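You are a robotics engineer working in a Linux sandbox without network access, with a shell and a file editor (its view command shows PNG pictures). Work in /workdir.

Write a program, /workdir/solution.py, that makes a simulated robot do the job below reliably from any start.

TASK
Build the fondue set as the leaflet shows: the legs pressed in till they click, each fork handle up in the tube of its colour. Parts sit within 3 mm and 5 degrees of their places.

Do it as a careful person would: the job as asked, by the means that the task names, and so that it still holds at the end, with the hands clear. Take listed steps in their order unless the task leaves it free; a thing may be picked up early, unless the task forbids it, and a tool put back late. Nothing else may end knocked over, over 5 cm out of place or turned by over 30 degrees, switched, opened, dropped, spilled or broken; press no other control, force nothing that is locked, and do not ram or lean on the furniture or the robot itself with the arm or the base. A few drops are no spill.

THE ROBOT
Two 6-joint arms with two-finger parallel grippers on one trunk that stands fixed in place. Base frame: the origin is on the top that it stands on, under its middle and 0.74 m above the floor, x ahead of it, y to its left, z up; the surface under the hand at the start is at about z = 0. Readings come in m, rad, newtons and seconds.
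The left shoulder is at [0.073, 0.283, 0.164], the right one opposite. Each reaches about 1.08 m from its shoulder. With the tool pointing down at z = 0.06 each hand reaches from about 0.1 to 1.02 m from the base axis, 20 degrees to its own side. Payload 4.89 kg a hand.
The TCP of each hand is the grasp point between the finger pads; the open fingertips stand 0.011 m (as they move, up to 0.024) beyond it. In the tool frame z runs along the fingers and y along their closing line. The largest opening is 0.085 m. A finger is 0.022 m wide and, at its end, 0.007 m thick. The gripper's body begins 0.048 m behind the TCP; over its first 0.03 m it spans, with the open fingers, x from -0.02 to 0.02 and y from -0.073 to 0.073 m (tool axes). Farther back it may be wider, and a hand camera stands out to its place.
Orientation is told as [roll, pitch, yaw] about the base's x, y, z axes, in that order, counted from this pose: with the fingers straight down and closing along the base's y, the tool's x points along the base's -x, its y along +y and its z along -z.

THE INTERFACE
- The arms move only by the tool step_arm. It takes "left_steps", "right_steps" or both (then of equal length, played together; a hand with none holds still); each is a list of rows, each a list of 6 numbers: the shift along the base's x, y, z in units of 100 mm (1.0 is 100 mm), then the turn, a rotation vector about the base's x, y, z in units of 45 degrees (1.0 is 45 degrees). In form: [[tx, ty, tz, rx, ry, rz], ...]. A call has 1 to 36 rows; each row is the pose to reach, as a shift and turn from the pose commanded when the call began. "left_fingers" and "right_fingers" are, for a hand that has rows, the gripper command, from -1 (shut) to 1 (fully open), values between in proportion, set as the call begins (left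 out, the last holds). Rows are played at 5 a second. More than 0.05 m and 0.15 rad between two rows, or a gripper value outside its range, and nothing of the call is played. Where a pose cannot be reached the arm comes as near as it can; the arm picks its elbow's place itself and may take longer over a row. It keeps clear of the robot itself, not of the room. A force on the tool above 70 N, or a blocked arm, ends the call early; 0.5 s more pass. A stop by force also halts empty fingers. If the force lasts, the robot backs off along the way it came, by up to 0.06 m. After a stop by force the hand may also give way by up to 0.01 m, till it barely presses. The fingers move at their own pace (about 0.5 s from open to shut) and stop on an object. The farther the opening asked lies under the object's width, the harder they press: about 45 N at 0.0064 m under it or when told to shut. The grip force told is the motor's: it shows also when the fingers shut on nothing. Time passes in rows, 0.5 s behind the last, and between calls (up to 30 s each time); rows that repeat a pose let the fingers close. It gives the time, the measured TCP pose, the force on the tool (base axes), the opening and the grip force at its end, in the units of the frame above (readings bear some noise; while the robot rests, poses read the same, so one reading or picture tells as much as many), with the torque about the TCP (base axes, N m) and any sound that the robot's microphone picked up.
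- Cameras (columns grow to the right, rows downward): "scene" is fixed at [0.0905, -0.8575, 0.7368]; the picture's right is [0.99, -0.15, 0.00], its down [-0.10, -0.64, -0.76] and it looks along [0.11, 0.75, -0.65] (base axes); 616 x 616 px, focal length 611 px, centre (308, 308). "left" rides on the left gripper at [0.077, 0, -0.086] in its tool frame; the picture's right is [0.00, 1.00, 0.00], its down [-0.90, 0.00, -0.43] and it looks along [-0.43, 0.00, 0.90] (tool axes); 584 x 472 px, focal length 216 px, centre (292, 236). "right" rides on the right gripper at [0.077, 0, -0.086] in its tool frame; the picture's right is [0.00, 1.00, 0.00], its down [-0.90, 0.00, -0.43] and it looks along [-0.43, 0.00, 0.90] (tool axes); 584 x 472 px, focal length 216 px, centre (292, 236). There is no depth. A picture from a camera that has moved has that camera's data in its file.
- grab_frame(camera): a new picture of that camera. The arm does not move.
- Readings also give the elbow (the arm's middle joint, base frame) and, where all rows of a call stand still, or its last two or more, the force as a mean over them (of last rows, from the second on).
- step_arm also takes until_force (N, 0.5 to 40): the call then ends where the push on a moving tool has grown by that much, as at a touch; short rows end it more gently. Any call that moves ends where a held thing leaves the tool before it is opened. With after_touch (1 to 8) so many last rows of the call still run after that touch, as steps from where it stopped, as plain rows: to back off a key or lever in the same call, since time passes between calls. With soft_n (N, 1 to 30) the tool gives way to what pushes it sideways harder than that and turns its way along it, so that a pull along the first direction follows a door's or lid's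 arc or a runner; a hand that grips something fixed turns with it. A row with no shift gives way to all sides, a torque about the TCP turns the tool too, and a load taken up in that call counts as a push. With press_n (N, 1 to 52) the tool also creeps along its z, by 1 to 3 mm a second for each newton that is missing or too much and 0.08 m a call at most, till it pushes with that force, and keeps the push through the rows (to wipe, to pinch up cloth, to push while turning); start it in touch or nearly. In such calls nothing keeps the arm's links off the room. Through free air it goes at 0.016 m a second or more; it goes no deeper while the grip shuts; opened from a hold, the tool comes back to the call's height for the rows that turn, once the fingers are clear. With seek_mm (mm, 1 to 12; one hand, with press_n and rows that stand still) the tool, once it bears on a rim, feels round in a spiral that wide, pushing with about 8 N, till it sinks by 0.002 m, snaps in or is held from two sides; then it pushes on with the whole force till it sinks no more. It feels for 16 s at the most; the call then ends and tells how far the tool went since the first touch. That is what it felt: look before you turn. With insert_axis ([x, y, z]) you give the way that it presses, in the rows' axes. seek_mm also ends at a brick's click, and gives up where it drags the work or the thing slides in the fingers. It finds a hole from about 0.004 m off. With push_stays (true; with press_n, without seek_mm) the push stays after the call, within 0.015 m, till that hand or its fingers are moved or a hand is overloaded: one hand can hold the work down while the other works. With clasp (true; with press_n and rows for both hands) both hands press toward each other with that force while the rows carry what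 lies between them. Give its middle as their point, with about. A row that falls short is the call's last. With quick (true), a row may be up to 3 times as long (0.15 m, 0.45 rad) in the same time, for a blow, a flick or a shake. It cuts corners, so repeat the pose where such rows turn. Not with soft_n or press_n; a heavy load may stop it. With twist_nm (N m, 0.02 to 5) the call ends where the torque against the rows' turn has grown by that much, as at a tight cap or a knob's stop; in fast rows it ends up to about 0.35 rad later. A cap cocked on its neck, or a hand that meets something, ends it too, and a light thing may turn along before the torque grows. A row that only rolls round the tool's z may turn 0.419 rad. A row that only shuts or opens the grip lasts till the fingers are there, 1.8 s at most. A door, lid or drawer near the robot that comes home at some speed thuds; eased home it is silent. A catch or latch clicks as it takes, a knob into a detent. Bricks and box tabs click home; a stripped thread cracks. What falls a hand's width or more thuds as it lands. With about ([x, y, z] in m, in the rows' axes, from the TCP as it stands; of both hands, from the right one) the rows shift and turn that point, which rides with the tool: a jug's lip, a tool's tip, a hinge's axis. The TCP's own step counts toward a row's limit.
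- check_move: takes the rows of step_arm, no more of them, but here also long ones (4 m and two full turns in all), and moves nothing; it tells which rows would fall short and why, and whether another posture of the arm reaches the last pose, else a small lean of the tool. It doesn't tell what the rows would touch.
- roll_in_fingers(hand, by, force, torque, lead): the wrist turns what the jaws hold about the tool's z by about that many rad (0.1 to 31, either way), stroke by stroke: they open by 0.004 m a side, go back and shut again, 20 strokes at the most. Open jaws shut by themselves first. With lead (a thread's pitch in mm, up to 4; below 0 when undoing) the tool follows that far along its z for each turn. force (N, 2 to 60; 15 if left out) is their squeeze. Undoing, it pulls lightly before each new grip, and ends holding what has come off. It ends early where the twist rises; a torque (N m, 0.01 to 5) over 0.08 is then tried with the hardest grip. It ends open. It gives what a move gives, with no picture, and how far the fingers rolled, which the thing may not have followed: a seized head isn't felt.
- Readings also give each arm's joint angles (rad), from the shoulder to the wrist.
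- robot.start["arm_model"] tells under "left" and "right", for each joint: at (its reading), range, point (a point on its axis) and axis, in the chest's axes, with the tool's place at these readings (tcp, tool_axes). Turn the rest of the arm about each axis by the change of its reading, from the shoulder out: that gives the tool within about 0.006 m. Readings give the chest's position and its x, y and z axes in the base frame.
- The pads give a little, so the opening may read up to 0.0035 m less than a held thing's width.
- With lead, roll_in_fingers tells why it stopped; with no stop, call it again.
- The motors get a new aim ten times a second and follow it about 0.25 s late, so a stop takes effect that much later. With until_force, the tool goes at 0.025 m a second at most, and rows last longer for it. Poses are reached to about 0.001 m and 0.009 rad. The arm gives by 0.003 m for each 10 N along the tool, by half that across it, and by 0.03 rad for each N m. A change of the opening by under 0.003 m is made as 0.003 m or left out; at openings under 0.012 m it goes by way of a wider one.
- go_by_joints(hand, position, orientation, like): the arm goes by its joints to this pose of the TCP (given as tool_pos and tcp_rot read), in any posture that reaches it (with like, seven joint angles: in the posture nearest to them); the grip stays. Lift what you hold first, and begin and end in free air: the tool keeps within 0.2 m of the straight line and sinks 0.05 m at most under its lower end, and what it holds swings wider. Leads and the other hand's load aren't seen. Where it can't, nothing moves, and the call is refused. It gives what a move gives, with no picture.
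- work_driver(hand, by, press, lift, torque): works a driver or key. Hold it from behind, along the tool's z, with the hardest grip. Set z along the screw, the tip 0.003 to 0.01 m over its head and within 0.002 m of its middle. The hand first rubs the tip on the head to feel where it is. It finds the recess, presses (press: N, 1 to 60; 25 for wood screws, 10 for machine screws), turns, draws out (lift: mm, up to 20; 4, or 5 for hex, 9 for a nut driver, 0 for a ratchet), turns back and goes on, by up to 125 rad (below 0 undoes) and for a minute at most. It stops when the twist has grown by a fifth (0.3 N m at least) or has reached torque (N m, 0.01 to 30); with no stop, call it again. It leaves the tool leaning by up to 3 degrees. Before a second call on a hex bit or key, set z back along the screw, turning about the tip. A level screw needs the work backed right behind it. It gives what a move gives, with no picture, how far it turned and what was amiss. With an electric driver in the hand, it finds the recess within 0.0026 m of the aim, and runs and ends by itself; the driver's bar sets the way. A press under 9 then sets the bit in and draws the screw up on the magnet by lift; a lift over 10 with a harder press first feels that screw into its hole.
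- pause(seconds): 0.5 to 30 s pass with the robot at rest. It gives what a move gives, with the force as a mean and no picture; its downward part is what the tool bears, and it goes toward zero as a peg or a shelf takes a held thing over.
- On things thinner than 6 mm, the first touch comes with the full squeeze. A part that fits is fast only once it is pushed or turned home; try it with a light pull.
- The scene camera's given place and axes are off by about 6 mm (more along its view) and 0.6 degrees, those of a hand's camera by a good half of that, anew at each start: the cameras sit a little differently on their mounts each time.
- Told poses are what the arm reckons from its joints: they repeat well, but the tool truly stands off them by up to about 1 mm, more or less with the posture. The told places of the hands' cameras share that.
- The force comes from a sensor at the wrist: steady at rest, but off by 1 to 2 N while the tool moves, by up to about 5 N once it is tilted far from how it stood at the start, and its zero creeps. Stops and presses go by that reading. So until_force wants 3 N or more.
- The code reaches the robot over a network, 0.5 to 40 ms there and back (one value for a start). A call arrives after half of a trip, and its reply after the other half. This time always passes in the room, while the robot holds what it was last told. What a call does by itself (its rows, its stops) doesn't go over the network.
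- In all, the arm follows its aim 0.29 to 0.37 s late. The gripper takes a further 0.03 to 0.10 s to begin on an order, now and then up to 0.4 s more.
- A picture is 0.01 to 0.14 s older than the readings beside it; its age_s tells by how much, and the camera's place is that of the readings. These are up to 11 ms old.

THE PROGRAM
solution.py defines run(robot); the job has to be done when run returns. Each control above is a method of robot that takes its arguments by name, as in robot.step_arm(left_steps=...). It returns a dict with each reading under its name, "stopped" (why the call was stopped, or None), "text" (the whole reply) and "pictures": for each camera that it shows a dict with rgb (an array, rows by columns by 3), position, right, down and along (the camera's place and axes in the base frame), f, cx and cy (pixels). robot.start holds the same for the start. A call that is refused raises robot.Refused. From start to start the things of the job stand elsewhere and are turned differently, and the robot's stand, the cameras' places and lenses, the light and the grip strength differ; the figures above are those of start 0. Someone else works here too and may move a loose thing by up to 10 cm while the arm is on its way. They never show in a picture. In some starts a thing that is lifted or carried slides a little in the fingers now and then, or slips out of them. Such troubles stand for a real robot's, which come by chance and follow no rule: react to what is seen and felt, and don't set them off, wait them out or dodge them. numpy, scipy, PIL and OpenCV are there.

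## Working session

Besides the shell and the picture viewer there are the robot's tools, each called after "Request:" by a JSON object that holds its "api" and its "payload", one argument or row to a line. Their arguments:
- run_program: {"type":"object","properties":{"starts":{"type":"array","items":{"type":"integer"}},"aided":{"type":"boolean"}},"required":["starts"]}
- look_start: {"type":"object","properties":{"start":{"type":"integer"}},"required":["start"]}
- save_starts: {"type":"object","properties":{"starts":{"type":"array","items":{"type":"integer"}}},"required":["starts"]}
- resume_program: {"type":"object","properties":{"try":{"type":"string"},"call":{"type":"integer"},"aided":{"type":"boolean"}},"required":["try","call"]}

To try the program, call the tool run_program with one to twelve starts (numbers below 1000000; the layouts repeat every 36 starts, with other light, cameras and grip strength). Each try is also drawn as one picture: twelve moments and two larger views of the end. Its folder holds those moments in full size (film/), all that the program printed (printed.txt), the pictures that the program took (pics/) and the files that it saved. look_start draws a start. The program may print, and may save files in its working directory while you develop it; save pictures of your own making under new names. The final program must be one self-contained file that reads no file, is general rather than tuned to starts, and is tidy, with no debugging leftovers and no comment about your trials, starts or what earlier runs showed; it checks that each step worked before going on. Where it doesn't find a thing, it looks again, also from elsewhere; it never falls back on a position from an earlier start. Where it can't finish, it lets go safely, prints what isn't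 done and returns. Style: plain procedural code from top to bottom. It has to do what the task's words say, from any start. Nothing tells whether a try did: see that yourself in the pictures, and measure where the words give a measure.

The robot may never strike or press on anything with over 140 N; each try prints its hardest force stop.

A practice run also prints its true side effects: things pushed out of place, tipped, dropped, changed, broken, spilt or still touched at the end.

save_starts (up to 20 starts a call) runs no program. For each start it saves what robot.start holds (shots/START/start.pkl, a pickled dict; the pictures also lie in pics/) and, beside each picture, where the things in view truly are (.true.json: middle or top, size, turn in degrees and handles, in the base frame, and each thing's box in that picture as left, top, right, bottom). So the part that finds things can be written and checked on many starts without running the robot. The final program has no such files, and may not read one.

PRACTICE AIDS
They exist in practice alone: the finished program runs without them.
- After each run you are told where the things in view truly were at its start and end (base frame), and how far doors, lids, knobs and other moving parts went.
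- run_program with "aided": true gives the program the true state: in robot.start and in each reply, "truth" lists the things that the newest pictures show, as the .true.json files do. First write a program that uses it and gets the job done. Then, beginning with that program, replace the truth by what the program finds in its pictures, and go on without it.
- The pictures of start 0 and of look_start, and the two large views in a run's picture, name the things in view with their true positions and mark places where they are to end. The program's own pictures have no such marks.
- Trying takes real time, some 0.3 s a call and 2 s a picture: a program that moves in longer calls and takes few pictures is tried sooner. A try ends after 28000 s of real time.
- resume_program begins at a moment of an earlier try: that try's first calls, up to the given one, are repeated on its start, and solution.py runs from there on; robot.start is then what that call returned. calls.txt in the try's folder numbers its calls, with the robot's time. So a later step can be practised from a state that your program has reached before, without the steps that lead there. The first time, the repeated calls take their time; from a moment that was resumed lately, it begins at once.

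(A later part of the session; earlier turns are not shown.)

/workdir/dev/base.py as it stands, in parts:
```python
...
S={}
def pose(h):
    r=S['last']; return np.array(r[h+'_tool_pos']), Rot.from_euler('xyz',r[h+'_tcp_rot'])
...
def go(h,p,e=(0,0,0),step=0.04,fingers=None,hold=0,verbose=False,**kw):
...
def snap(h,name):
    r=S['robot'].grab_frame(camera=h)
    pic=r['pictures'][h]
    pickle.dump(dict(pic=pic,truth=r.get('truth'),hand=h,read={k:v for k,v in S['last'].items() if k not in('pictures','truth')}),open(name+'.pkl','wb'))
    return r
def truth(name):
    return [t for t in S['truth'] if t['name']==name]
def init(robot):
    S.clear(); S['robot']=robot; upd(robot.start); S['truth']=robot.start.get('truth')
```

View /tmp/l1.jpg

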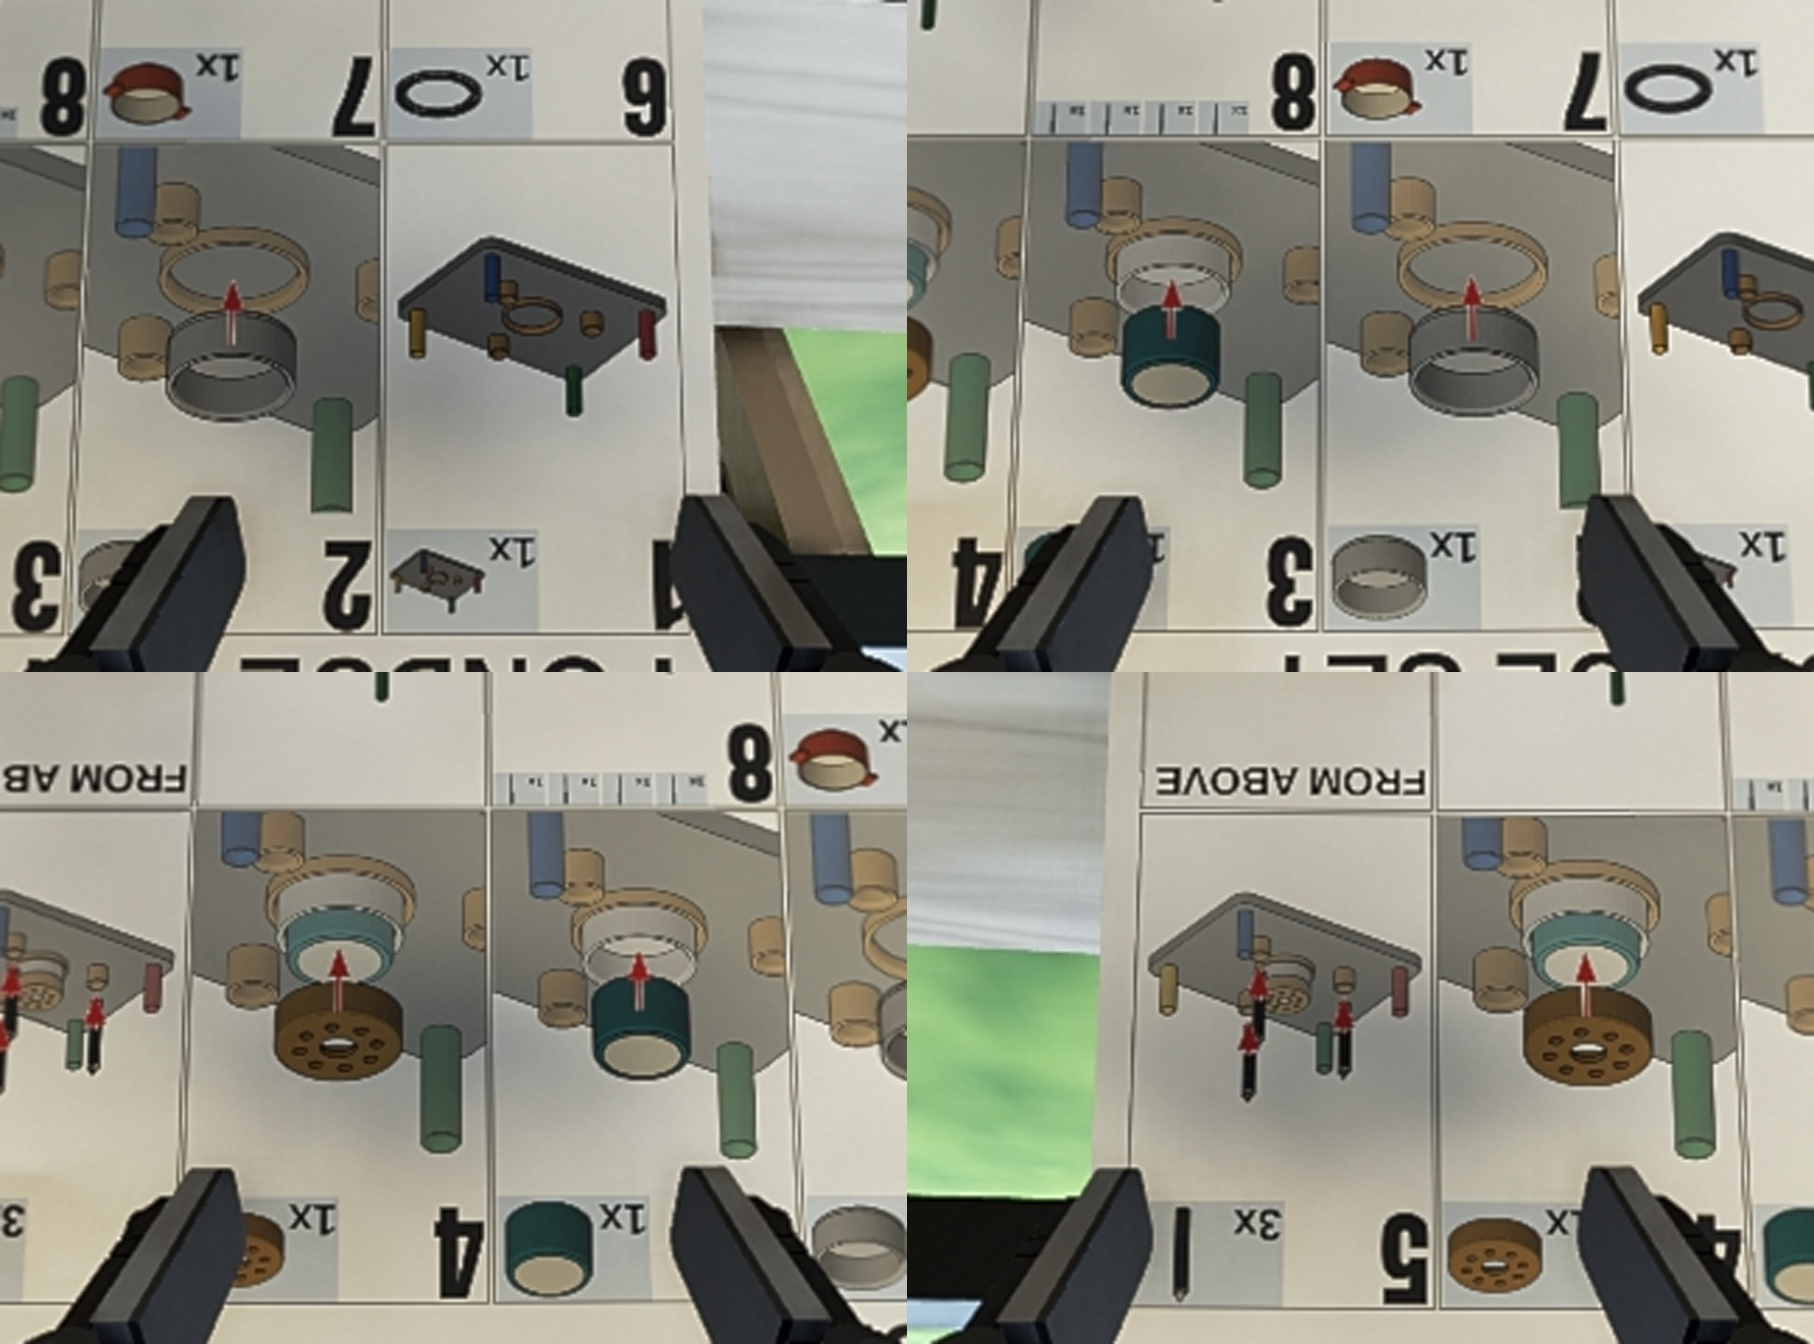

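View /tmp/l2.jpg

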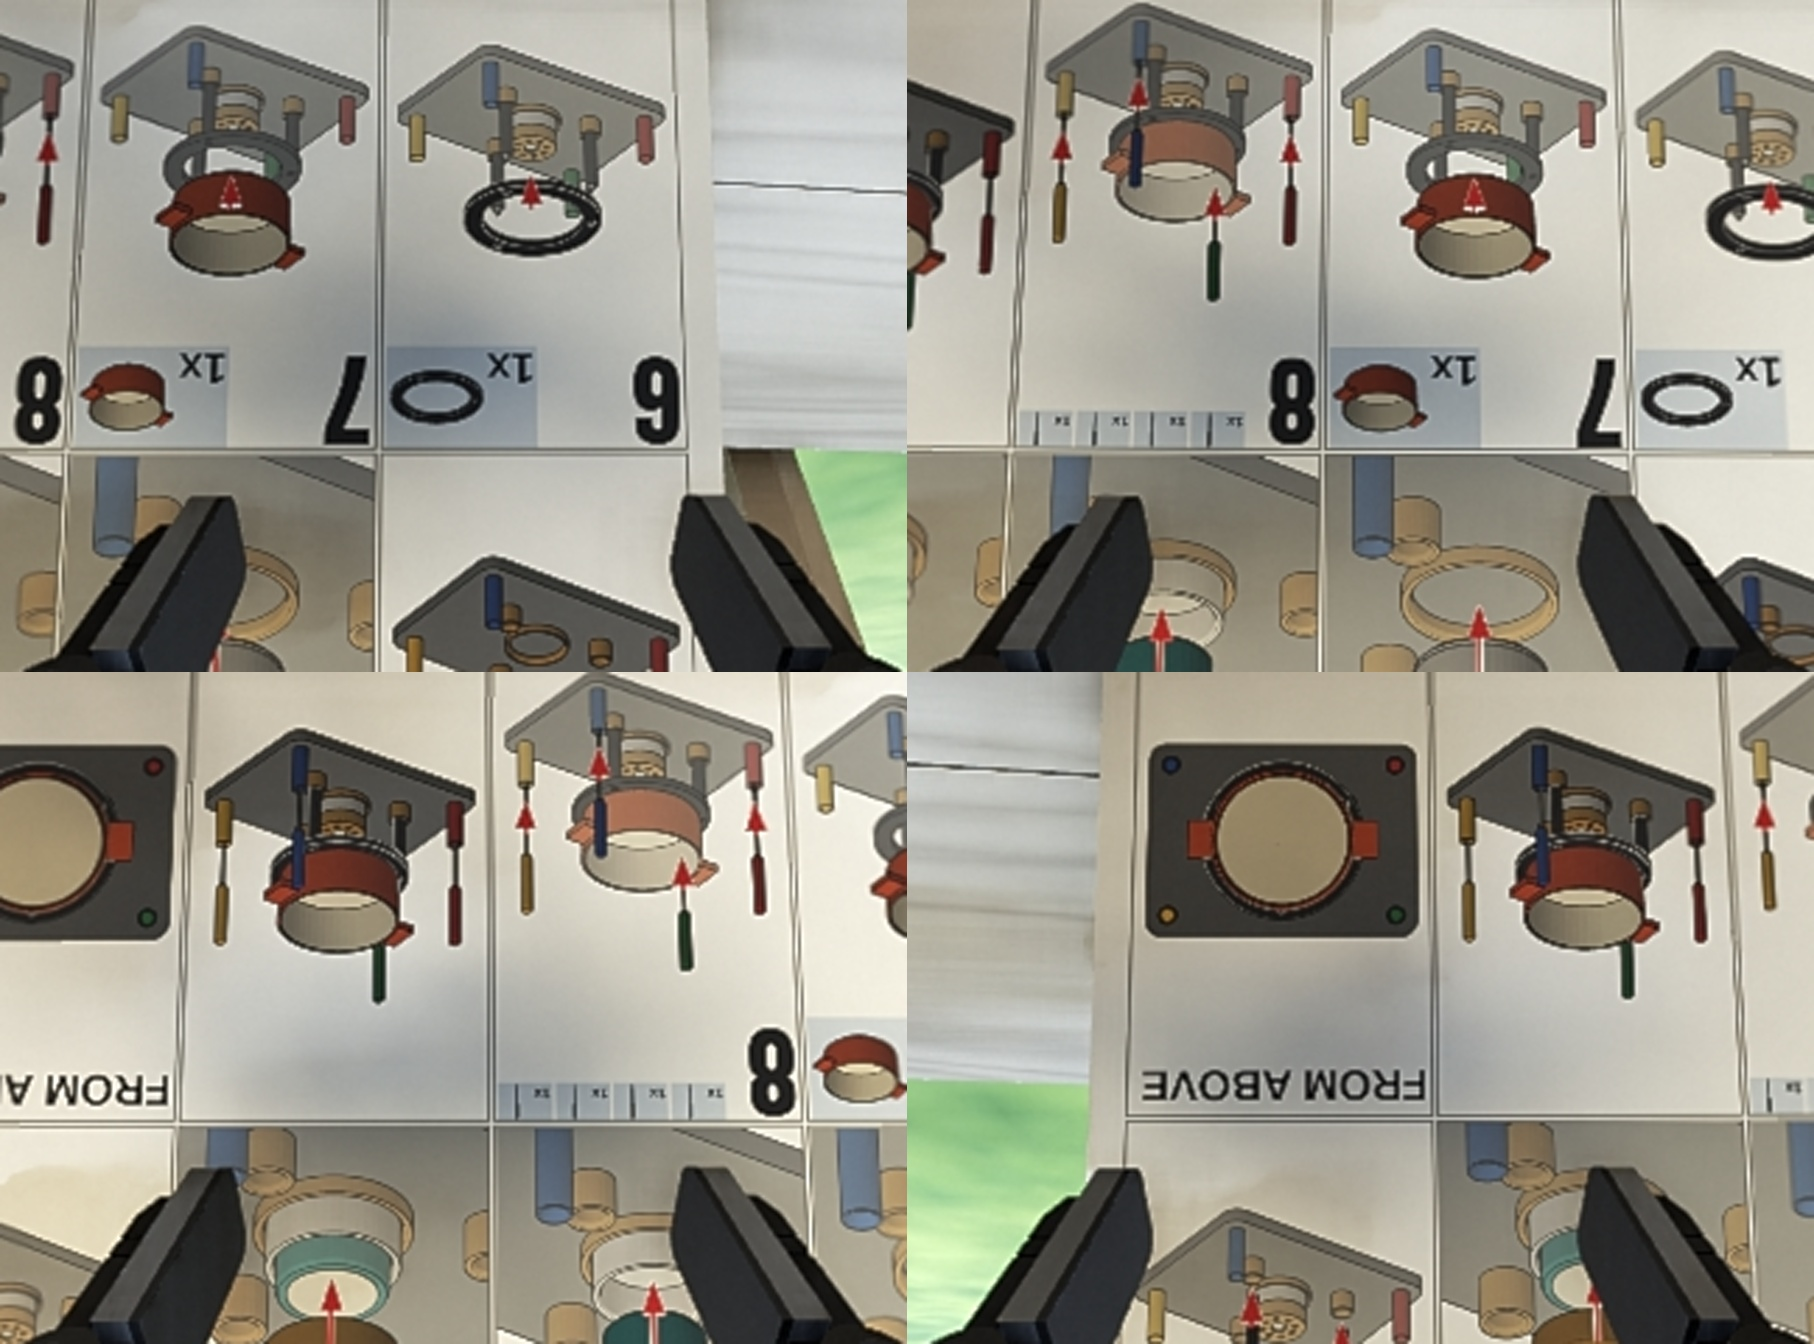

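```bash
cd /workdir
cat > /tmp/a.py <<'E'
import pickle,cv2,numpy as np
g=lambda n:cv2.resize(pickle.load(open(f'runs/002_start0/{n}.pkl','rb'))['pic']['rgb'][:,:,::-1],None,fx=1.5,fy=1.5,interpolation=cv2.INTER_CUBIC)
cv2.imwrite('/tmp/l1.jpg',np.vstack([np.hstack([g('board1'),g('board2')])[:560],np.hstack([g('ring'),g('legs')])[:560],np.hstack([g('forks'),g('pot')])[:560]]))
E
python3 /tmp/a.py
```

```text
(no output)
```

View /tmp/l1.jpg

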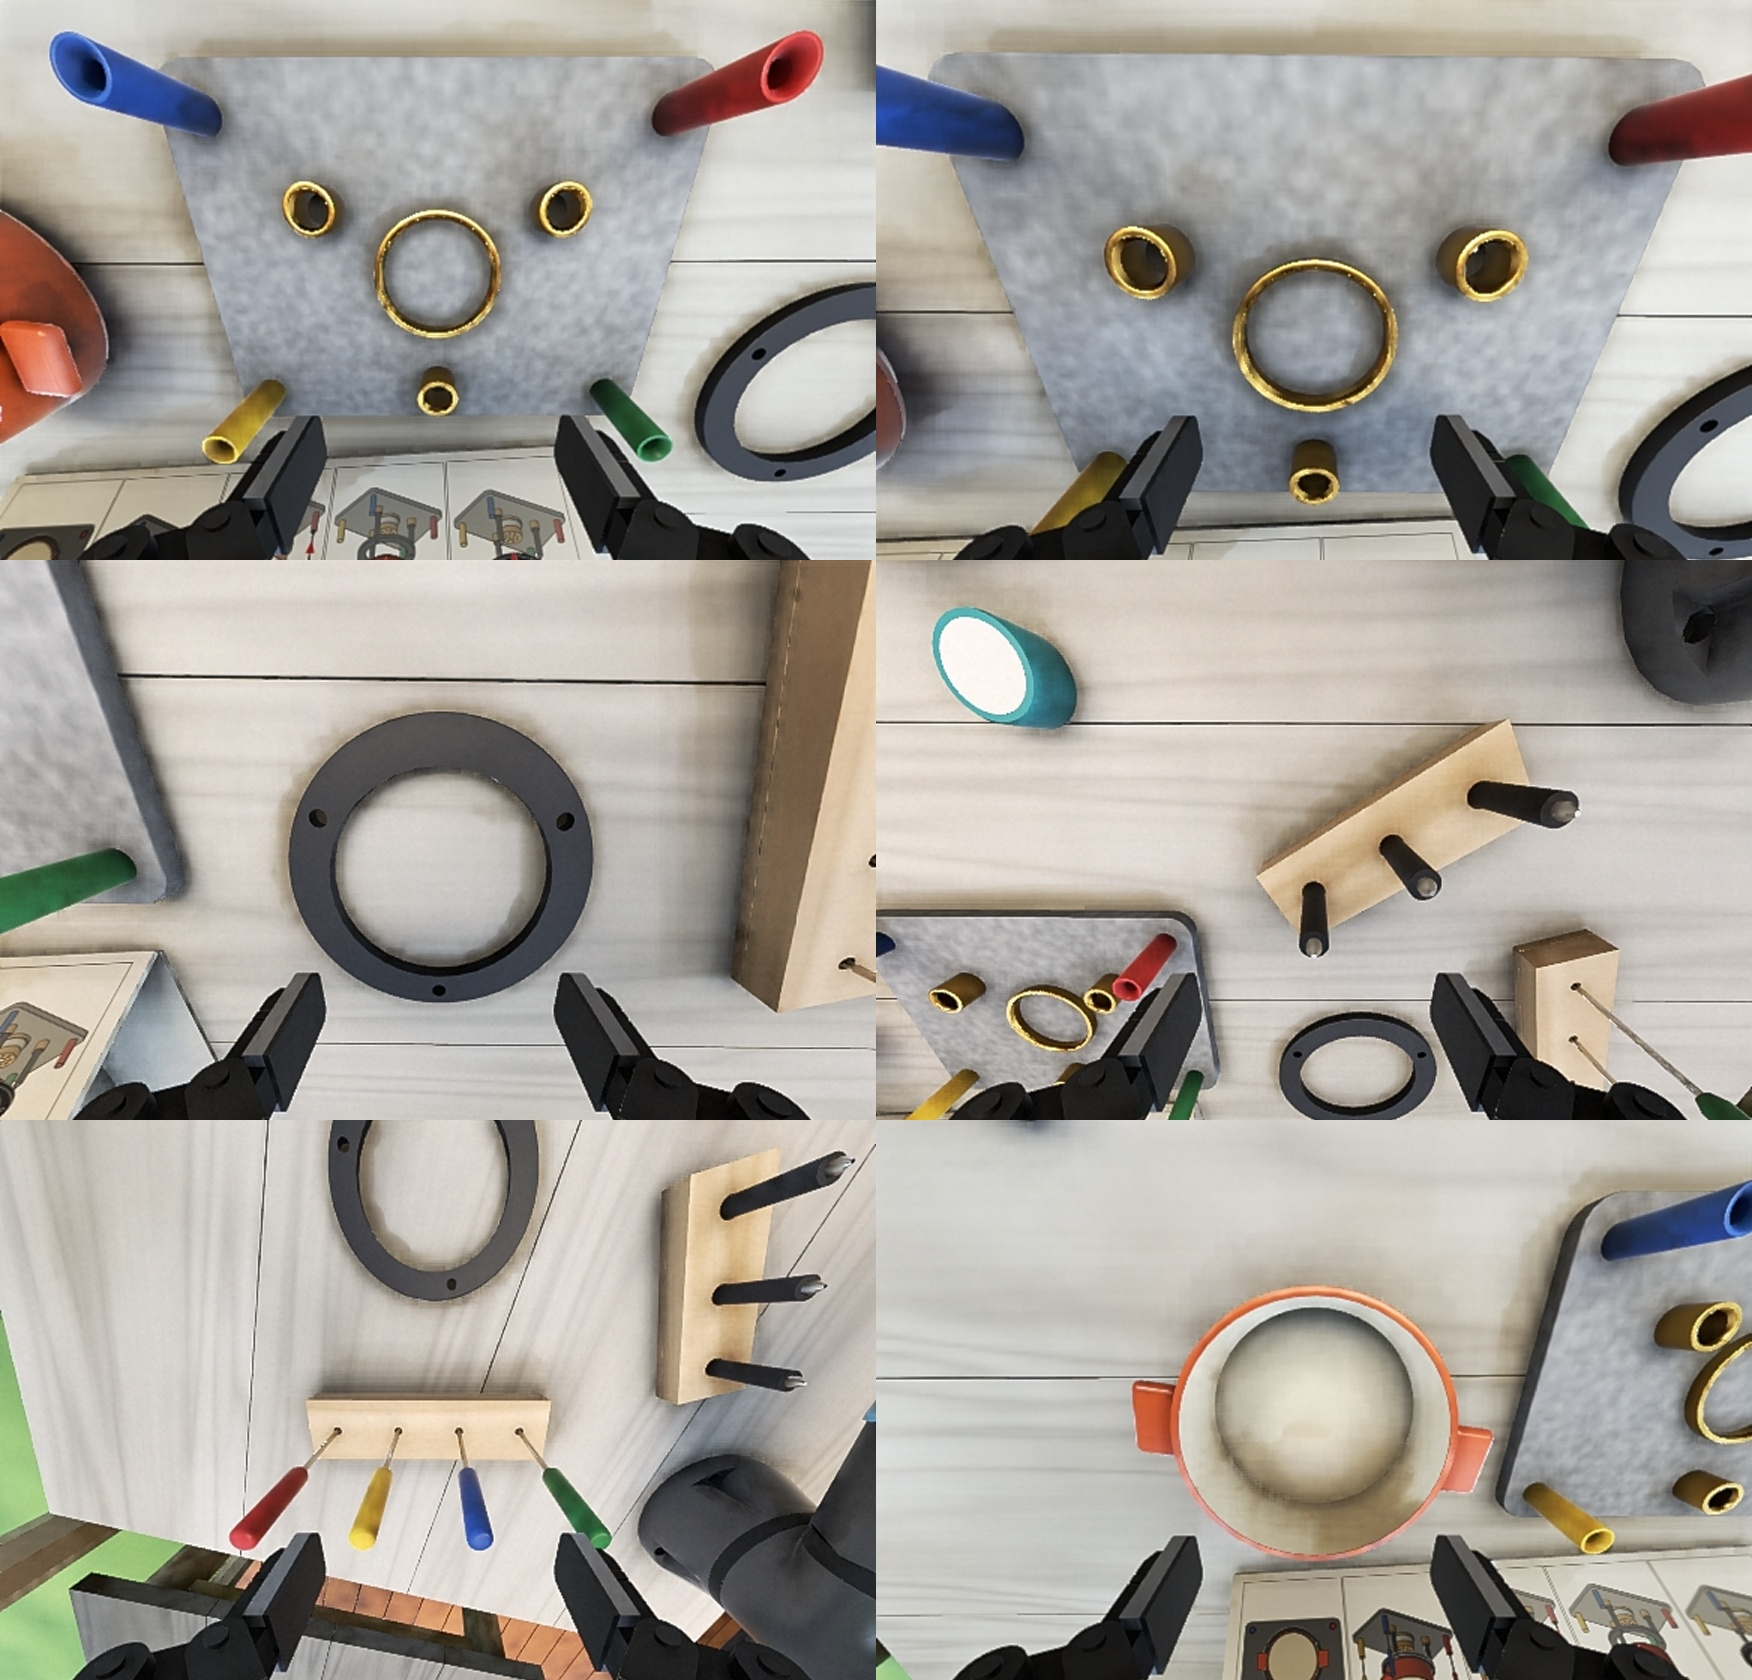

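```bash
cd /workdir; cat > dev/e2.py <<'E'
def look(h,c,z,yaw,name,back=0.025,pitch=0):
    a=np.radians(yaw)
    R=Rot.from_euler('xyz',[0,pitch,yaw],degrees=True)
    go(h,[c[0]+back*np.cos(a),c[1]+back*np.sin(a),z],R,hold=2)
    snap(h,name)
def run(robot):
    init(robot)
    b=truth('basalt board')[0]['centre']
    p=pose('right')[0]; go('right',[p[0],p[1],0.4])
    go('left',[0.42,0.4,0.42],hold=1); snap('left','surveyL')
    go('right',[0.35,-0.25,0.36],hold=1); r=snap('right','surveyR'); S['truth']=S['truth']+r['truth']
    go('right',[b[0],b[1],0.2])
    k=0
    for yaw,z,back,pitch in((0,.2,.02,0),(0,.11,.03,0),(0,.085,.0,0),(60,.10,.03,0),(120,.16,.02,0),(175,.11,.03,0),(90,.085,.02,0),(0,.13,-.04,-20),(0,.13,.08,20),(-60,.14,.03,0),(-110,.09,.02,0)):
        look('right',b,z,yaw,f'b{k}',back,pitch); k+=1
    go('right',[b[0],b[1],0.2])
    for i in range(4): go('right',[b[0],b[1],0.2])
    for nm,z in(('burner cup',.075),('fuel tin',.08),('flame crown',.07),('enamel caquelon',.125)):
        c=truth(nm)[0]['centre']; n=nm.split()[1]
        go('right',[c[0],c[1],0.2])
        look('right',c,z,0,n+'0'); look('right',c,z,70,n+'1',0.0); look('right',c,z+.02,0,n+'2',-0.035,-25)
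        go('right',[c[0],c[1],0.2])
    c=truth('enamel caquelon')[0]['centre']
    go('right',[c[0]-0.02,c[1]-0.13,0.16],(0,-55,90))
    go('right',[c[0]-0.02,c[1]-0.13,0.07],(0,-55,90),hold=2); snap('right','potside')
    go('right',[c[0]-0.02,c[1]-0.13,0.2],(0,-55,90))
    go('right',[0.4,-0.4,0.35])
E
cat dev/base.py dev/e2.py > solution.py; python3 -c "
import sys; sys.path.insert(0,'dev')
from layouts import truth
for t in truth(18): print(t['name'],t['centre'],t['yaw'])"
```

```text
basalt board [0.372, -0.015, 0.036] -176.0
burner cup [0.217, -0.182, 0.012] -46.0
fuel tin [0.217, -0.293, 0.016] -100.0
flame crown [0.251, -0.415, 0.009] -24.0
stand ring [0.354, 0.221, 0.005] -69.0
enamel caquelon [0.382, -0.261, 0.035] -103.0
green dipping fork [0.285, 0.4, 0.101] -92.0
blue dipping fork [0.34, 0.398, 0.101] -92.0
yellow dipping fork [0.395, 0.396, 0.101] -92.0
red dipping fork [0.45, 0.394, 0.101] -92.0
stand leg [0.163, 0.105, 0.057] 107.0
stand leg [0.18, 0.052, 0.057] 107.0
leaflet [0.648, -0.033, 0.133] -92.0
fork rack [0.368, 0.397, 0.016] -2.0
```

Request:
{"api": "run_program", "payload": {
  "starts": [18],
  "aided": true
}}

```text
start 18: the program ran to its end; ended at 84 s after 70 calls; force stops 0; side effects: none; picture: runs/003_start18/film.png
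truly, at the start (base frame, m): basalt board middle [0.372, -0.015, 0.036], turned -176.0 degrees; burner cup middle [0.217, -0.182, 0.012], turned -46.0 degrees; fuel tin middle [0.217, -0.293, 0.016], turned -100.0 degrees; flame crown middle [0.251, -0.415, 0.009], turned -24.0 degrees; stand ring middle [0.354, 0.221, 0.005], turned -69.0 degrees; enamel caquelon middle [0.382, -0.261, 0.035], turned -103.0 degrees; green dipping fork middle [0.285, 0.4, 0.101], turned -92.0 degrees; blue dipping fork middle [0.34, 0.398, 0.101], turned -92.0 degrees; yellow dipping fork middle [0.395, 0.396, 0.101], turned -92.0 degrees; red dipping fork middle [0.45, 0.394, 0.101], turned -92.0 degrees; stand leg middle [0.163, 0.105, 0.057], turned 107.0 degrees; stand leg middle [0.18, 0.052, 0.057], turned 107.0 degrees; leaflet middle [0.648, -0.033, 0.133], turned -92.0 degrees; fork rack middle [0.368, 0.397, 0.016], turned -2.0 degrees
truly, at the end (base frame, m): basalt board middle [0.372, -0.015, 0.036], turned -176.0 degrees; burner cup middle [0.217, -0.182, 0.012], turned -46.0 degrees; fuel tin middle [0.217, -0.293, 0.016], turned -100.0 degrees; flame crown middle [0.251, -0.415, 0.009], turned -24.0 degrees; stand ring middle [0.354, 0.221, 0.005], turned -69.0 degrees; enamel caquelon middle [0.382, -0.261, 0.035], turned -103.0 degrees; green dipping fork middle [0.285, 0.4, 0.101], turned -92.0 degrees; blue dipping fork middle [0.34, 0.398, 0.101], turned -92.0 degrees; yellow dipping fork middle [0.395, 0.396, 0.101], turned -92.0 degrees; red dipping fork middle [0.45, 0.394, 0.101], turned -92.0 degrees; stand leg middle [0.147, 0.157, 0.057], turned 107.0 degrees; stand leg middle [0.163, 0.105, 0.057], turned 107.0 degrees; stand leg middle [0.18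, 0.052, 0.057], turned 107.0 degrees; fork rack middle [0.368, 0.397, 0.016], turned -2.0 degrees
164, -0.2925, 0.1998] [0.003, 0.003, -0.002] F [-0.7, 0.6, -0.8] gap 0.0851 0.0 None [] t 52.5
go right [ 0.242 -0.293  0.08 ] -> [0.2374, -0.2936, 0.1023] [-0.005, 0.005, -0.002] F [-0.2, -0.4, -0.8] gap 0.0851 0.1 None [] t 54.0
go right [ 0.217 -0.293  0.08 ] -> [0.2374, -0.2936, 0.1022] [-0.007, 0.004, -0.002] F [0.4, -0.5, -0.8] gap 0.0851 0.0 None [] t 54.9
go right [ 0.182 -0.293  0.1  ] -> [0.2374, -0.2936, 0.1022] [-0.007, 0.004, -0.002] F [0.2, -0.3, -0.6] gap 0.0851 0.0 None [] t 55.7
go right [ 0.217 -0.293  0.2  ] -> [0.2167, -0.2923, 0.1994] [0.0, -0.003, -0.002] F [0.6, -0.5, -1.4] gap 0.0851 0.0 None [] t 57.0
go right [ 0.251 -0.415  0.2  ] -> [0.2457, -0.3966, 0.2005] [0.002, -0.002, -0.002] F [0.5, -0.3, -1.1] gap 0.0851 0.0 None [] t 58.4
go right [ 0.276 -0.415  0.07 ] -> [0.2761, -0.4144, 0.0699] [-0.002, 0.0, 0.007] F [-0.1, -0.8, -0.6] gap 0.0851 0.0 None [] t 60.3
go right [ 0.251 -0.415  0.07 ] -> [0.2659, -0.4147, 0.0698] [0.007, 0.0, 0.501] F [1.0, -0.4, -0.9] gap 0.0851 0.1 None [] t 61.9
go right [ 0.216 -0.415  0.09 ] -> [0.2659, -0.4148, 0.0698] [0.007, 0.0, 0.499] F [0.9, -0.5, -0.6] gap 0.0851 0.1 None [] t 62.8
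go right [ 0.251 -0.415  0.2  ] -> [0.2659, -0.4148, 0.0698] [0.007, 0.0, 0.499] F [0.6, -0.3, -0.9] gap 0.0851 0.1 None [] t 63.7
go right [ 0.382 -0.261  0.2  ] -> [0.3818, -0.2606, 0.2004] [-0.009, 0.005, -0.002] F [-0.5, -0.2, -1.2] gap 0.0851 0.1 None [] t 65.6
go right [ 0.407 -0.261  0.125] -> [0.4064, -0.2614, 0.125] [0.002, -0.003, 0.007] F [-0.3, 0.0, -0.2] gap 0.0851 0.0 None [] t 67.1
go right [ 0.382 -0.261  0.125] -> [0.3827, -0.2617, 0.1248] [0.002, -0.002, 1.22] F [0.9, -0.1, -1.2] gap 0.0851 0.2 None [] t 69.9
go right [ 0.347 -0.261  0.145] -> [0.347, -0.2611, 0.1448] [0.003, -0.437, 0.0] F [0.1, -0.3, -2.0] gap 0.0851 0.1 None [] t 73.0
go right [ 0.382 -0.261  0.2  ] -> [0.3817, -0.2603, 0.2005] [-0.001, 0.003, 0.002] F [-0.2, -0.8, -0.9] gap 0.0851 0.1 None [] t 74.5
go right [ 0.362 -0.391  0.16 ] -> [0.3624, -0.3914, 0.1597] [0.002, -0.962, 1.564] F [-0.7, 0.3, -2.3] gap 0.0851 0.0 None [] t 77.7
go right [ 0.362 -0.391  0.07 ] -> [0.3619, -0.3905, 0.0702] [0.004, -0.955, 1.571] F [-1.1, -0.7, -1.7] gap 0.0851 0.1 None [] t 79.3
go right [ 0.362 -0.391  0.2  ] -> [0.3622, -0.3911, 0.2003] [-0.002, -0.958, 1.571] F [-0.9, -1.2, -2.0] gap 0.0851 0.1 None [] t 80.8
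go right [ 0.4  -0.4   0.35] -> [0.3998, -0.3995, 0.3494] [-0.004, -0.009, 0.002] F [0.3, -0.8, -1.2] gap 0.0851 0.0 None [] t 84.1
```

```bash
cd /workdir; sed -n 14,24p runs/003_start18/printed.txt | cut -c1-110; cat > /tmp/a.py <<'E'
import pickle,cv2,numpy as np
g=lambda n:pickle.load(open(f'runs/003_start18/{n}.pkl','rb'))['pic']['rgb'][:380,:,::-1]
cv2.imwrite('/tmp/l1.jpg',np.vstack([np.hstack([g(a) for a in r]) for r in (('surveyL','surveyR','b4'),('cup0','tin0','crown0'),('caquelon1','caquelon2','potside'))]))
E
python3 /tmp/a.py
```

```text
go right [ 0.387 -0.041  0.14 ] -> [0.3872, -0.0413, 0.1397] [0.002, 0.002, -1.052] F [0.6, 0.1, -0.8] gap 0.0
go right [ 0.3652 -0.0338  0.09  ] -> [0.3652, -0.0332, 0.0897] [-0.002, -0.004, -1.918] F [0.0, -0.2, -0.4] g
go right [ 0.372 -0.015  0.2  ] -> [0.3718, -0.0153, 0.2005] [-0.002, 0.003, 0.002] F [0.1, 0.1, -0.8] gap 0.0
go right [ 0.372 -0.015  0.2  ] -> [0.3728, -0.0149, 0.1995] [-0.002, 0.003, 0.0] F [0.5, -0.3, -0.3] gap 0.08
go right [ 0.372 -0.015  0.2  ] -> [0.3715, -0.0147, 0.2005] [0.005, -0.001, 0.0] F [-0.8, -0.5, -0.7] gap 0.0
go right [ 0.372 -0.015  0.2  ] -> [0.3718, -0.0156, 0.1996] [-0.008, -0.001, 0.0] F [1.0, 0.6, -1.4] gap 0.08
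go right [ 0.372 -0.015  0.2  ] -> [0.3718, -0.014, 0.2005] [0.006, -0.002, 0.0] F [-0.3, -0.2, -0.4] gap 0.08
go right [ 0.217 -0.182  0.2  ] -> [0.2171, -0.1826, 0.1997] [-0.002, -0.002, 0.0] F [0.5, 0.1, 0.4] gap 0.085
go right [ 0.242 -0.182  0.075] -> [0.2418, -0.182, 0.0755] [0.003, 0.005, 0.0] F [-0.3, -0.1, -0.8] gap 0.085
go right [ 0.217 -0.182  0.075] -> [0.2172, -0.1816, 0.0745] [-0.002, -0.002, 1.22] F [0.7, -0.1, -1.1] gap 0.
go right [ 0.182 -0.182  0.095] -> [0.1823, -0.1826, 0.0954] [0.002, -0.438, 0.0] F [0.4, -0.7, -2.2] gap 0.08
```

View /tmp/l1.jpg

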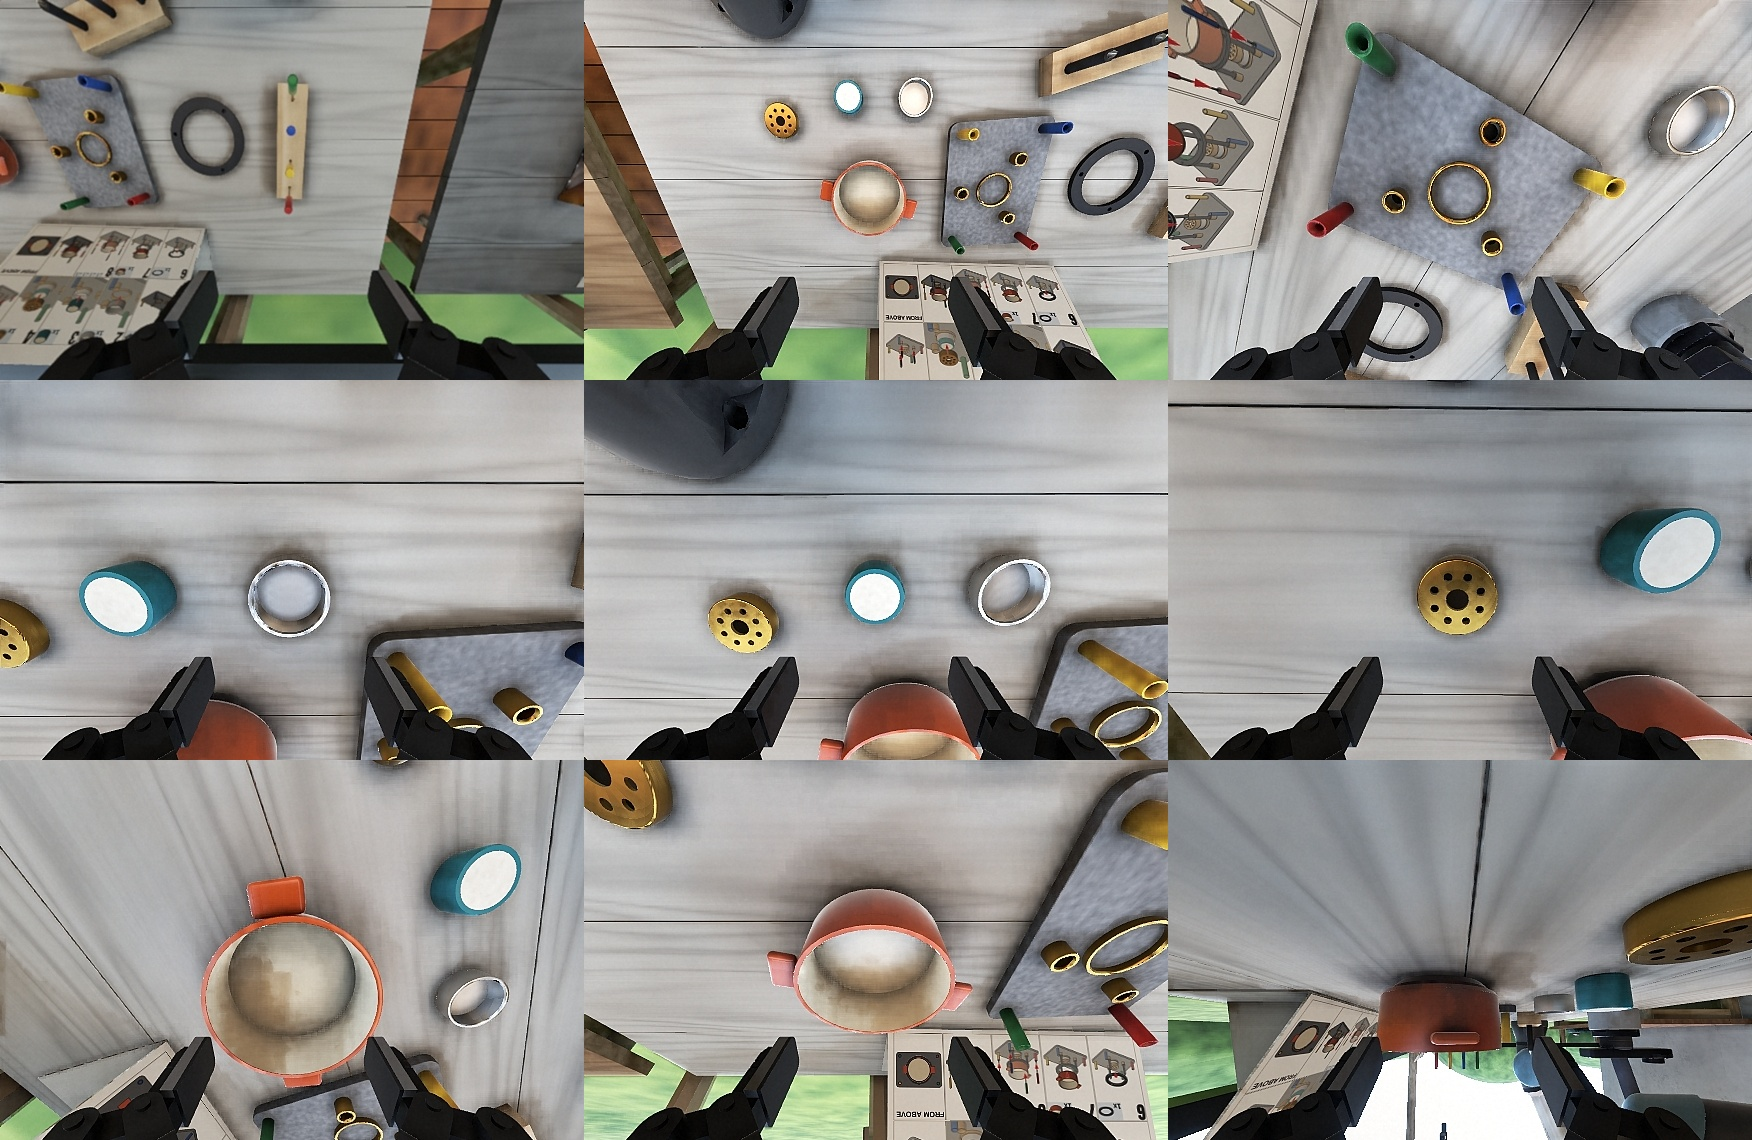

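```bash
cd /workdir; cat > dev/measure.py <<'E'
import numpy as np, pickle, cv2
from scipy.spatial.transform import Rotation as Rot
from scipy.optimize import least_squares
from scipy.ndimage import map_coordinates, gaussian_filter1d
def load(f): return pickle.load(open(f,'rb'))
def cam(pic,m):
    R=np.array([pic['right'],pic['down'],pic['along']]).T
    u,s,vt=np.linalg.svd(R);R=u@vt
    return pic['position']+R@m[:3], R@Rot.from_rotvec(m[3:6]).as_matrix(), pic['f']*(1+m[6]), np.array([pic['cx'],pic['cy']])-.5+m[8:10]*100, m[7]
def proj(c,P):
    q=(P-c[0])@c[1]; n=q[:,:2]/q[:,2:]
    n=n*(1+c[4]*(n**2).sum(1,keepdims=True))
    return n*c[2]+c[3]
def circ(x,y,r,z,n=36):
    a=np.arange(n)*2*np.pi/n; N=np.c_[np.cos(a),np.sin(a),0*a]
    return np.array([x,y,z])+r*N, N, np.c_[-N[:,1],N[:,0],0*a]
def seg(a,b,nrm,n=20):
    a,b=np.array(a),np.array(b);t=np.linspace(0,1,n)[:,None]
    return a+(b-a)*t, np.tile(nrm,(n,1)).astype(float), np.tile((b-a)/np.linalg.norm(b-a),(n,1))
def place(C,x,y,a):
    R=Rot.from_euler('z',a).as_matrix()
    return [((P@R.T+[x,y,0],N@R.T,T@R.T),col) for (P,N,T),col in C]
def edges(img,c,C,w):
    out=[]
    for (P,N,T),col in C:
        p=proj(c,P); t=proj(c,P+1e-4*T)-p; t/=np.linalg.norm(t,axis=1,keepdims=True)
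        n=np.c_[-t[:,1],t[:,0]]; n*=np.sign(((proj(c,P+1e-4*N)-p)*n).sum(1))[:,None]
        s=np.arange(-w-1.5,w+1.51,.25); F=img@np.array(col)
        pr=0
        for k in(-1,0,1):
            q=p[:,None]+n[:,None]*s[None,:,None]+k*.7*t[:,None]
            pr=pr+map_coordinates(F,[q[...,1],q[...,0]],order=1)/3
        g=-gaussian_filter1d(pr,2.5,axis=1,order=1)[:,6:-6]*4; s=s[6:-6]
        i=g.argmax(1); ok=(i>0)&(i<len(s)-1)&(g.max(1)>7)&(p[:,0]>5)&(p[:,0]<578)&(p[:,1]>5)&((p[:,1]<270)|((abs(p[:,0]-292)<65)&(p[:,1]<380)))
        i=i.clip(1,len(s)-2); r=np.arange(len(i)); d=(g[r,i-1]-g[r,i+1])/(2*(g[r,i-1]-2*g[r,i]+g[r,i+1])-1e-9)
        out.append((p+n*(s[i]+.25*d.clip(-1,1))[:,None],n,ok))
    return [np.concatenate(x) for x in zip(*out)]
def fit(pics,model,G,free,m,mfree,ws=(6,4,3,2,1.5),show=None):
    G=dict(G); m=m.copy()
    def un(v):
        g=dict(G); g.update(zip(free,v)); mm=m.copy(); mm[mfree]=v[len(free):]; return g,mm
    for it,w in enumerate(ws):
        E=[edges(p['rgb'].astype(float),cam(p,m),model(G),w) for p in pics]
        v0=np.r_[[G[k] for k in free],m[mfree]]
        def res(v):
            g,mm=un(v); P=np.concatenate([c[0][0] for c in model(g)])
            return np.concatenate([((proj(cam(p,mm),P)-e[0])*e[1]).sum(1)[e[2]] for p,e in zip(pics,E)]+[(v-v0)*30])
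        r=least_squares(res,v0,loss='cauchy',f_scale=.4,x_scale=1e-3); G,m=un(r.x)
    print('n',len(r.fun),'mad',np.median(abs(r.fun)).round(3),{k:round(float(G[k])*1000,2) for k in free},'m',(m*1000).round(2))
    if show:
        T=[]
        for p in pics[:4]:
            im=cv2.resize(p['rgb'][:,:,::-1],None,fx=3,fy=3,interpolation=cv2.INTER_CUBIC)
            for q in proj(cam(p,m),np.concatenate([c[0][0] for c in model(G)])): cv2.circle(im,tuple(int(x) for x in np.round((q+.5)*3-.5)),1,(255,0,255),-1)
            T.append(im[150:1000,400:1350])
        cv2.imwrite(show,np.hstack(T[:2]))
    return G,m
Y=(.5,.5,-.5);L=(.33,.33,.33);D=(-.33,-.33,-.33)
def board(g):
    C=[(circ(0,0,g['cro'],g['cz'],60),Y),(circ(0,0,g['cri'],g['cz2'],60),(-.5,-.5,.5))]
    for a in(90,210,330):
        a=np.radians(a);C+=[(circ(g['sR']*np.cos(a),g['sR']*np.sin(a),g['sr'],g['sz']),Y),(circ(g['sR']*np.cos(a),g['sR']*np.sin(a),g['sri'],g['sz2'],16),D)]
    for (i,j),col in(((1,-1),(-.3,0,.7)),((-1,-1),(.7,-.2,-.2)),((1,1),(.5,.4,-.5)),((-1,1),(-.5,.8,0))):
        C.append((circ(i*g['tx'],j*g['ty'],g['tr'],g['tz']),col))
    return C
if __name__=='__main__':
    pics=[load(f'runs/003_start18/b{k}.pkl')['pic'] for k in (1,3,0,2,4,5,6,7,8,9,10)]
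    G=dict(x=.372,y=-.015,a=np.radians(-176),cro=.034,cri=.029,cz=.02,cz2=.018,sR=.066,sr=.012,sz=.035,sri=.008,sz2=.032,tx=.105,ty=.072,tr=.009,tz=.071)
    mod=lambda g:place(board(g),g['x'],g['y'],g['a'])
    m=np.zeros(10)
    G,m=fit(pics,mod,G,['x','y','a'],m,list(range(6)),ws=(7,5,4))
    G,m=fit(pics,mod,G,list(G),m,list(range(6)),show='/tmp/f.jpg')
    fit(pics,mod,G,list(G),m,list(range(8)),ws=(2,1.5))
    fit(pics,mod,G,list(G),m,list(range(10)),ws=(2,1.5))
    for p in pics: fit([p],mod,G,['x','y','a'],m,[],ws=(2,1.5))
    pickle.dump((G,m),open('/tmp/Gm.pkl','wb'))
E
python3 dev/measure.py | sed 's/  */ /g' | cut -c1-420
```

```text
n 3651 mad 0.827 {'x': 372.84, 'y': -15.27, 'a': -3071.7} m [ 1.04 -1.96 -0.21 4.9 4.38 -5.84 0. 0. 0. 0. ]
n 3493 mad 0.236 {'x': 372.49, 'y': -15.44, 'a': -3071.17, 'cro': 32.92, 'cri': 30.1, 'cz': 23.16, 'cz2': 23.11, 'sR': 65.98, 'sr': 11.35, 'sz': 35.27, 'sri': 8.74, 'sz2': 35.31, 'tx': 104.9, 'ty': 71.99, 'tr': 8.51, 'tz': 70.58} m [ 0.95 -1.9 0.35 4.12 4.44 -5.58 0. 0. 0. 0. ]
n 3495 mad 0.236 {'x': 372.5, 'y': -15.44, 'a': -3071.03, 'cro': 32.93, 'cri': 30.11, 'cz': 23.22, 'cz2': 23.17, 'sR': 66.01, 'sr': 11.36, 'sz': 35.33, 'sri': 8.75, 'sz2': 35.37, 'tx': 104.97, 'ty': 72.03, 'tr': 8.53, 'tz': 70.64} m [ 0.95 -1.93 0.51 3.8 4.51 -5.73 -1.59 -1.2 0. 0. ]
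n 3496 mad 0.236 {'x': 372.5, 'y': -15.44, 'a': -3071.03, 'cro': 32.96, 'cri': 30.14, 'cz': 23.31, 'cz2': 23.26, 'sR': 66.07, 'sr': 11.37, 'sz': 35.41, 'sri': 8.75, 'sz2': 35.45, 'tx': 105.06, 'ty': 72.1, 'tr': 8.54, 'tz': 70.69} m [ 0.94 -1.96 0.4 4.61 4.5 -5.71 -2.14 -0.78 -0.03 -2.82]
n 258 mad 0.185 {'x': 372.47, 'y': -15.33, 'a': -3071.31} m [ 0.95 -1.9 0.35 4.12 4.44 -5.58 0. 0. 0. 0. ]
n 321 mad 0.199 {'x': 372.55, 'y': -15.41, 'a': -3070.28} m [ 0.95 -1.9 0.35 4.12 4.44 -5.58 0. 0. 0. 0. ]
n 384 mad 0.229 {'x': 372.39, 'y': -15.27, 'a': -3070.46} m [ 0.95 -1.9 0.35 4.12 4.44 -5.58 0. 0. 0. 0. ]
n 314 mad 0.151 {'x': 372.47, 'y': -15.41, 'a': -3071.07} m [ 0.95 -1.9 0.35 4.12 4.44 -5.58 0. 0. 0. 0. ]
n 391 mad 0.237 {'x': 372.46, 'y': -15.33, 'a': -3070.92} m [ 0.95 -1.9 0.35 4.12 4.44 -5.58 0. 0. 0. 0. ]
n 276 mad 0.234 {'x': 372.54, 'y': -15.6, 'a': -3070.0} m [ 0.95 -1.9 0.35 4.12 4.44 -5.58 0. 0. 0. 0. ]
n 275 mad 0.194 {'x': 372.58, 'y': -15.57, 'a': -3070.52} m [ 0.95 -1.9 0.35 4.12 4.44 -5.58 0. 0. 0. 0. ]
n 354 mad 0.226 {'x': 372.6, 'y': -15.62, 'a': -3073.5} m [ 0.95 -1.9 0.35 4.12 4.44 -5.58 0. 0. 0. 0. ]
n 311 mad 0.251 {'x': 372.54, 'y': -15.42, 'a': -3070.0} m [ 0.95 -1.9 0.35 4.12 4.44 -5.58 0. 0. 0. 0. ]
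n 331 mad 0.208 {'x': 372.47, 'y': -15.4, 'a': -3072.03} m [ 0.95 -1.9 0.35 4.12 4.44 -5.58 0. 0. 0. 0. ]
n 294 mad 0.261 {'x': 372.39, 'y': -15.52, 'a': -3070.84} m [ 0.95 -1.9 0.35 4.12 4.44 -5.58 0. 0. 0. 0. ]
```

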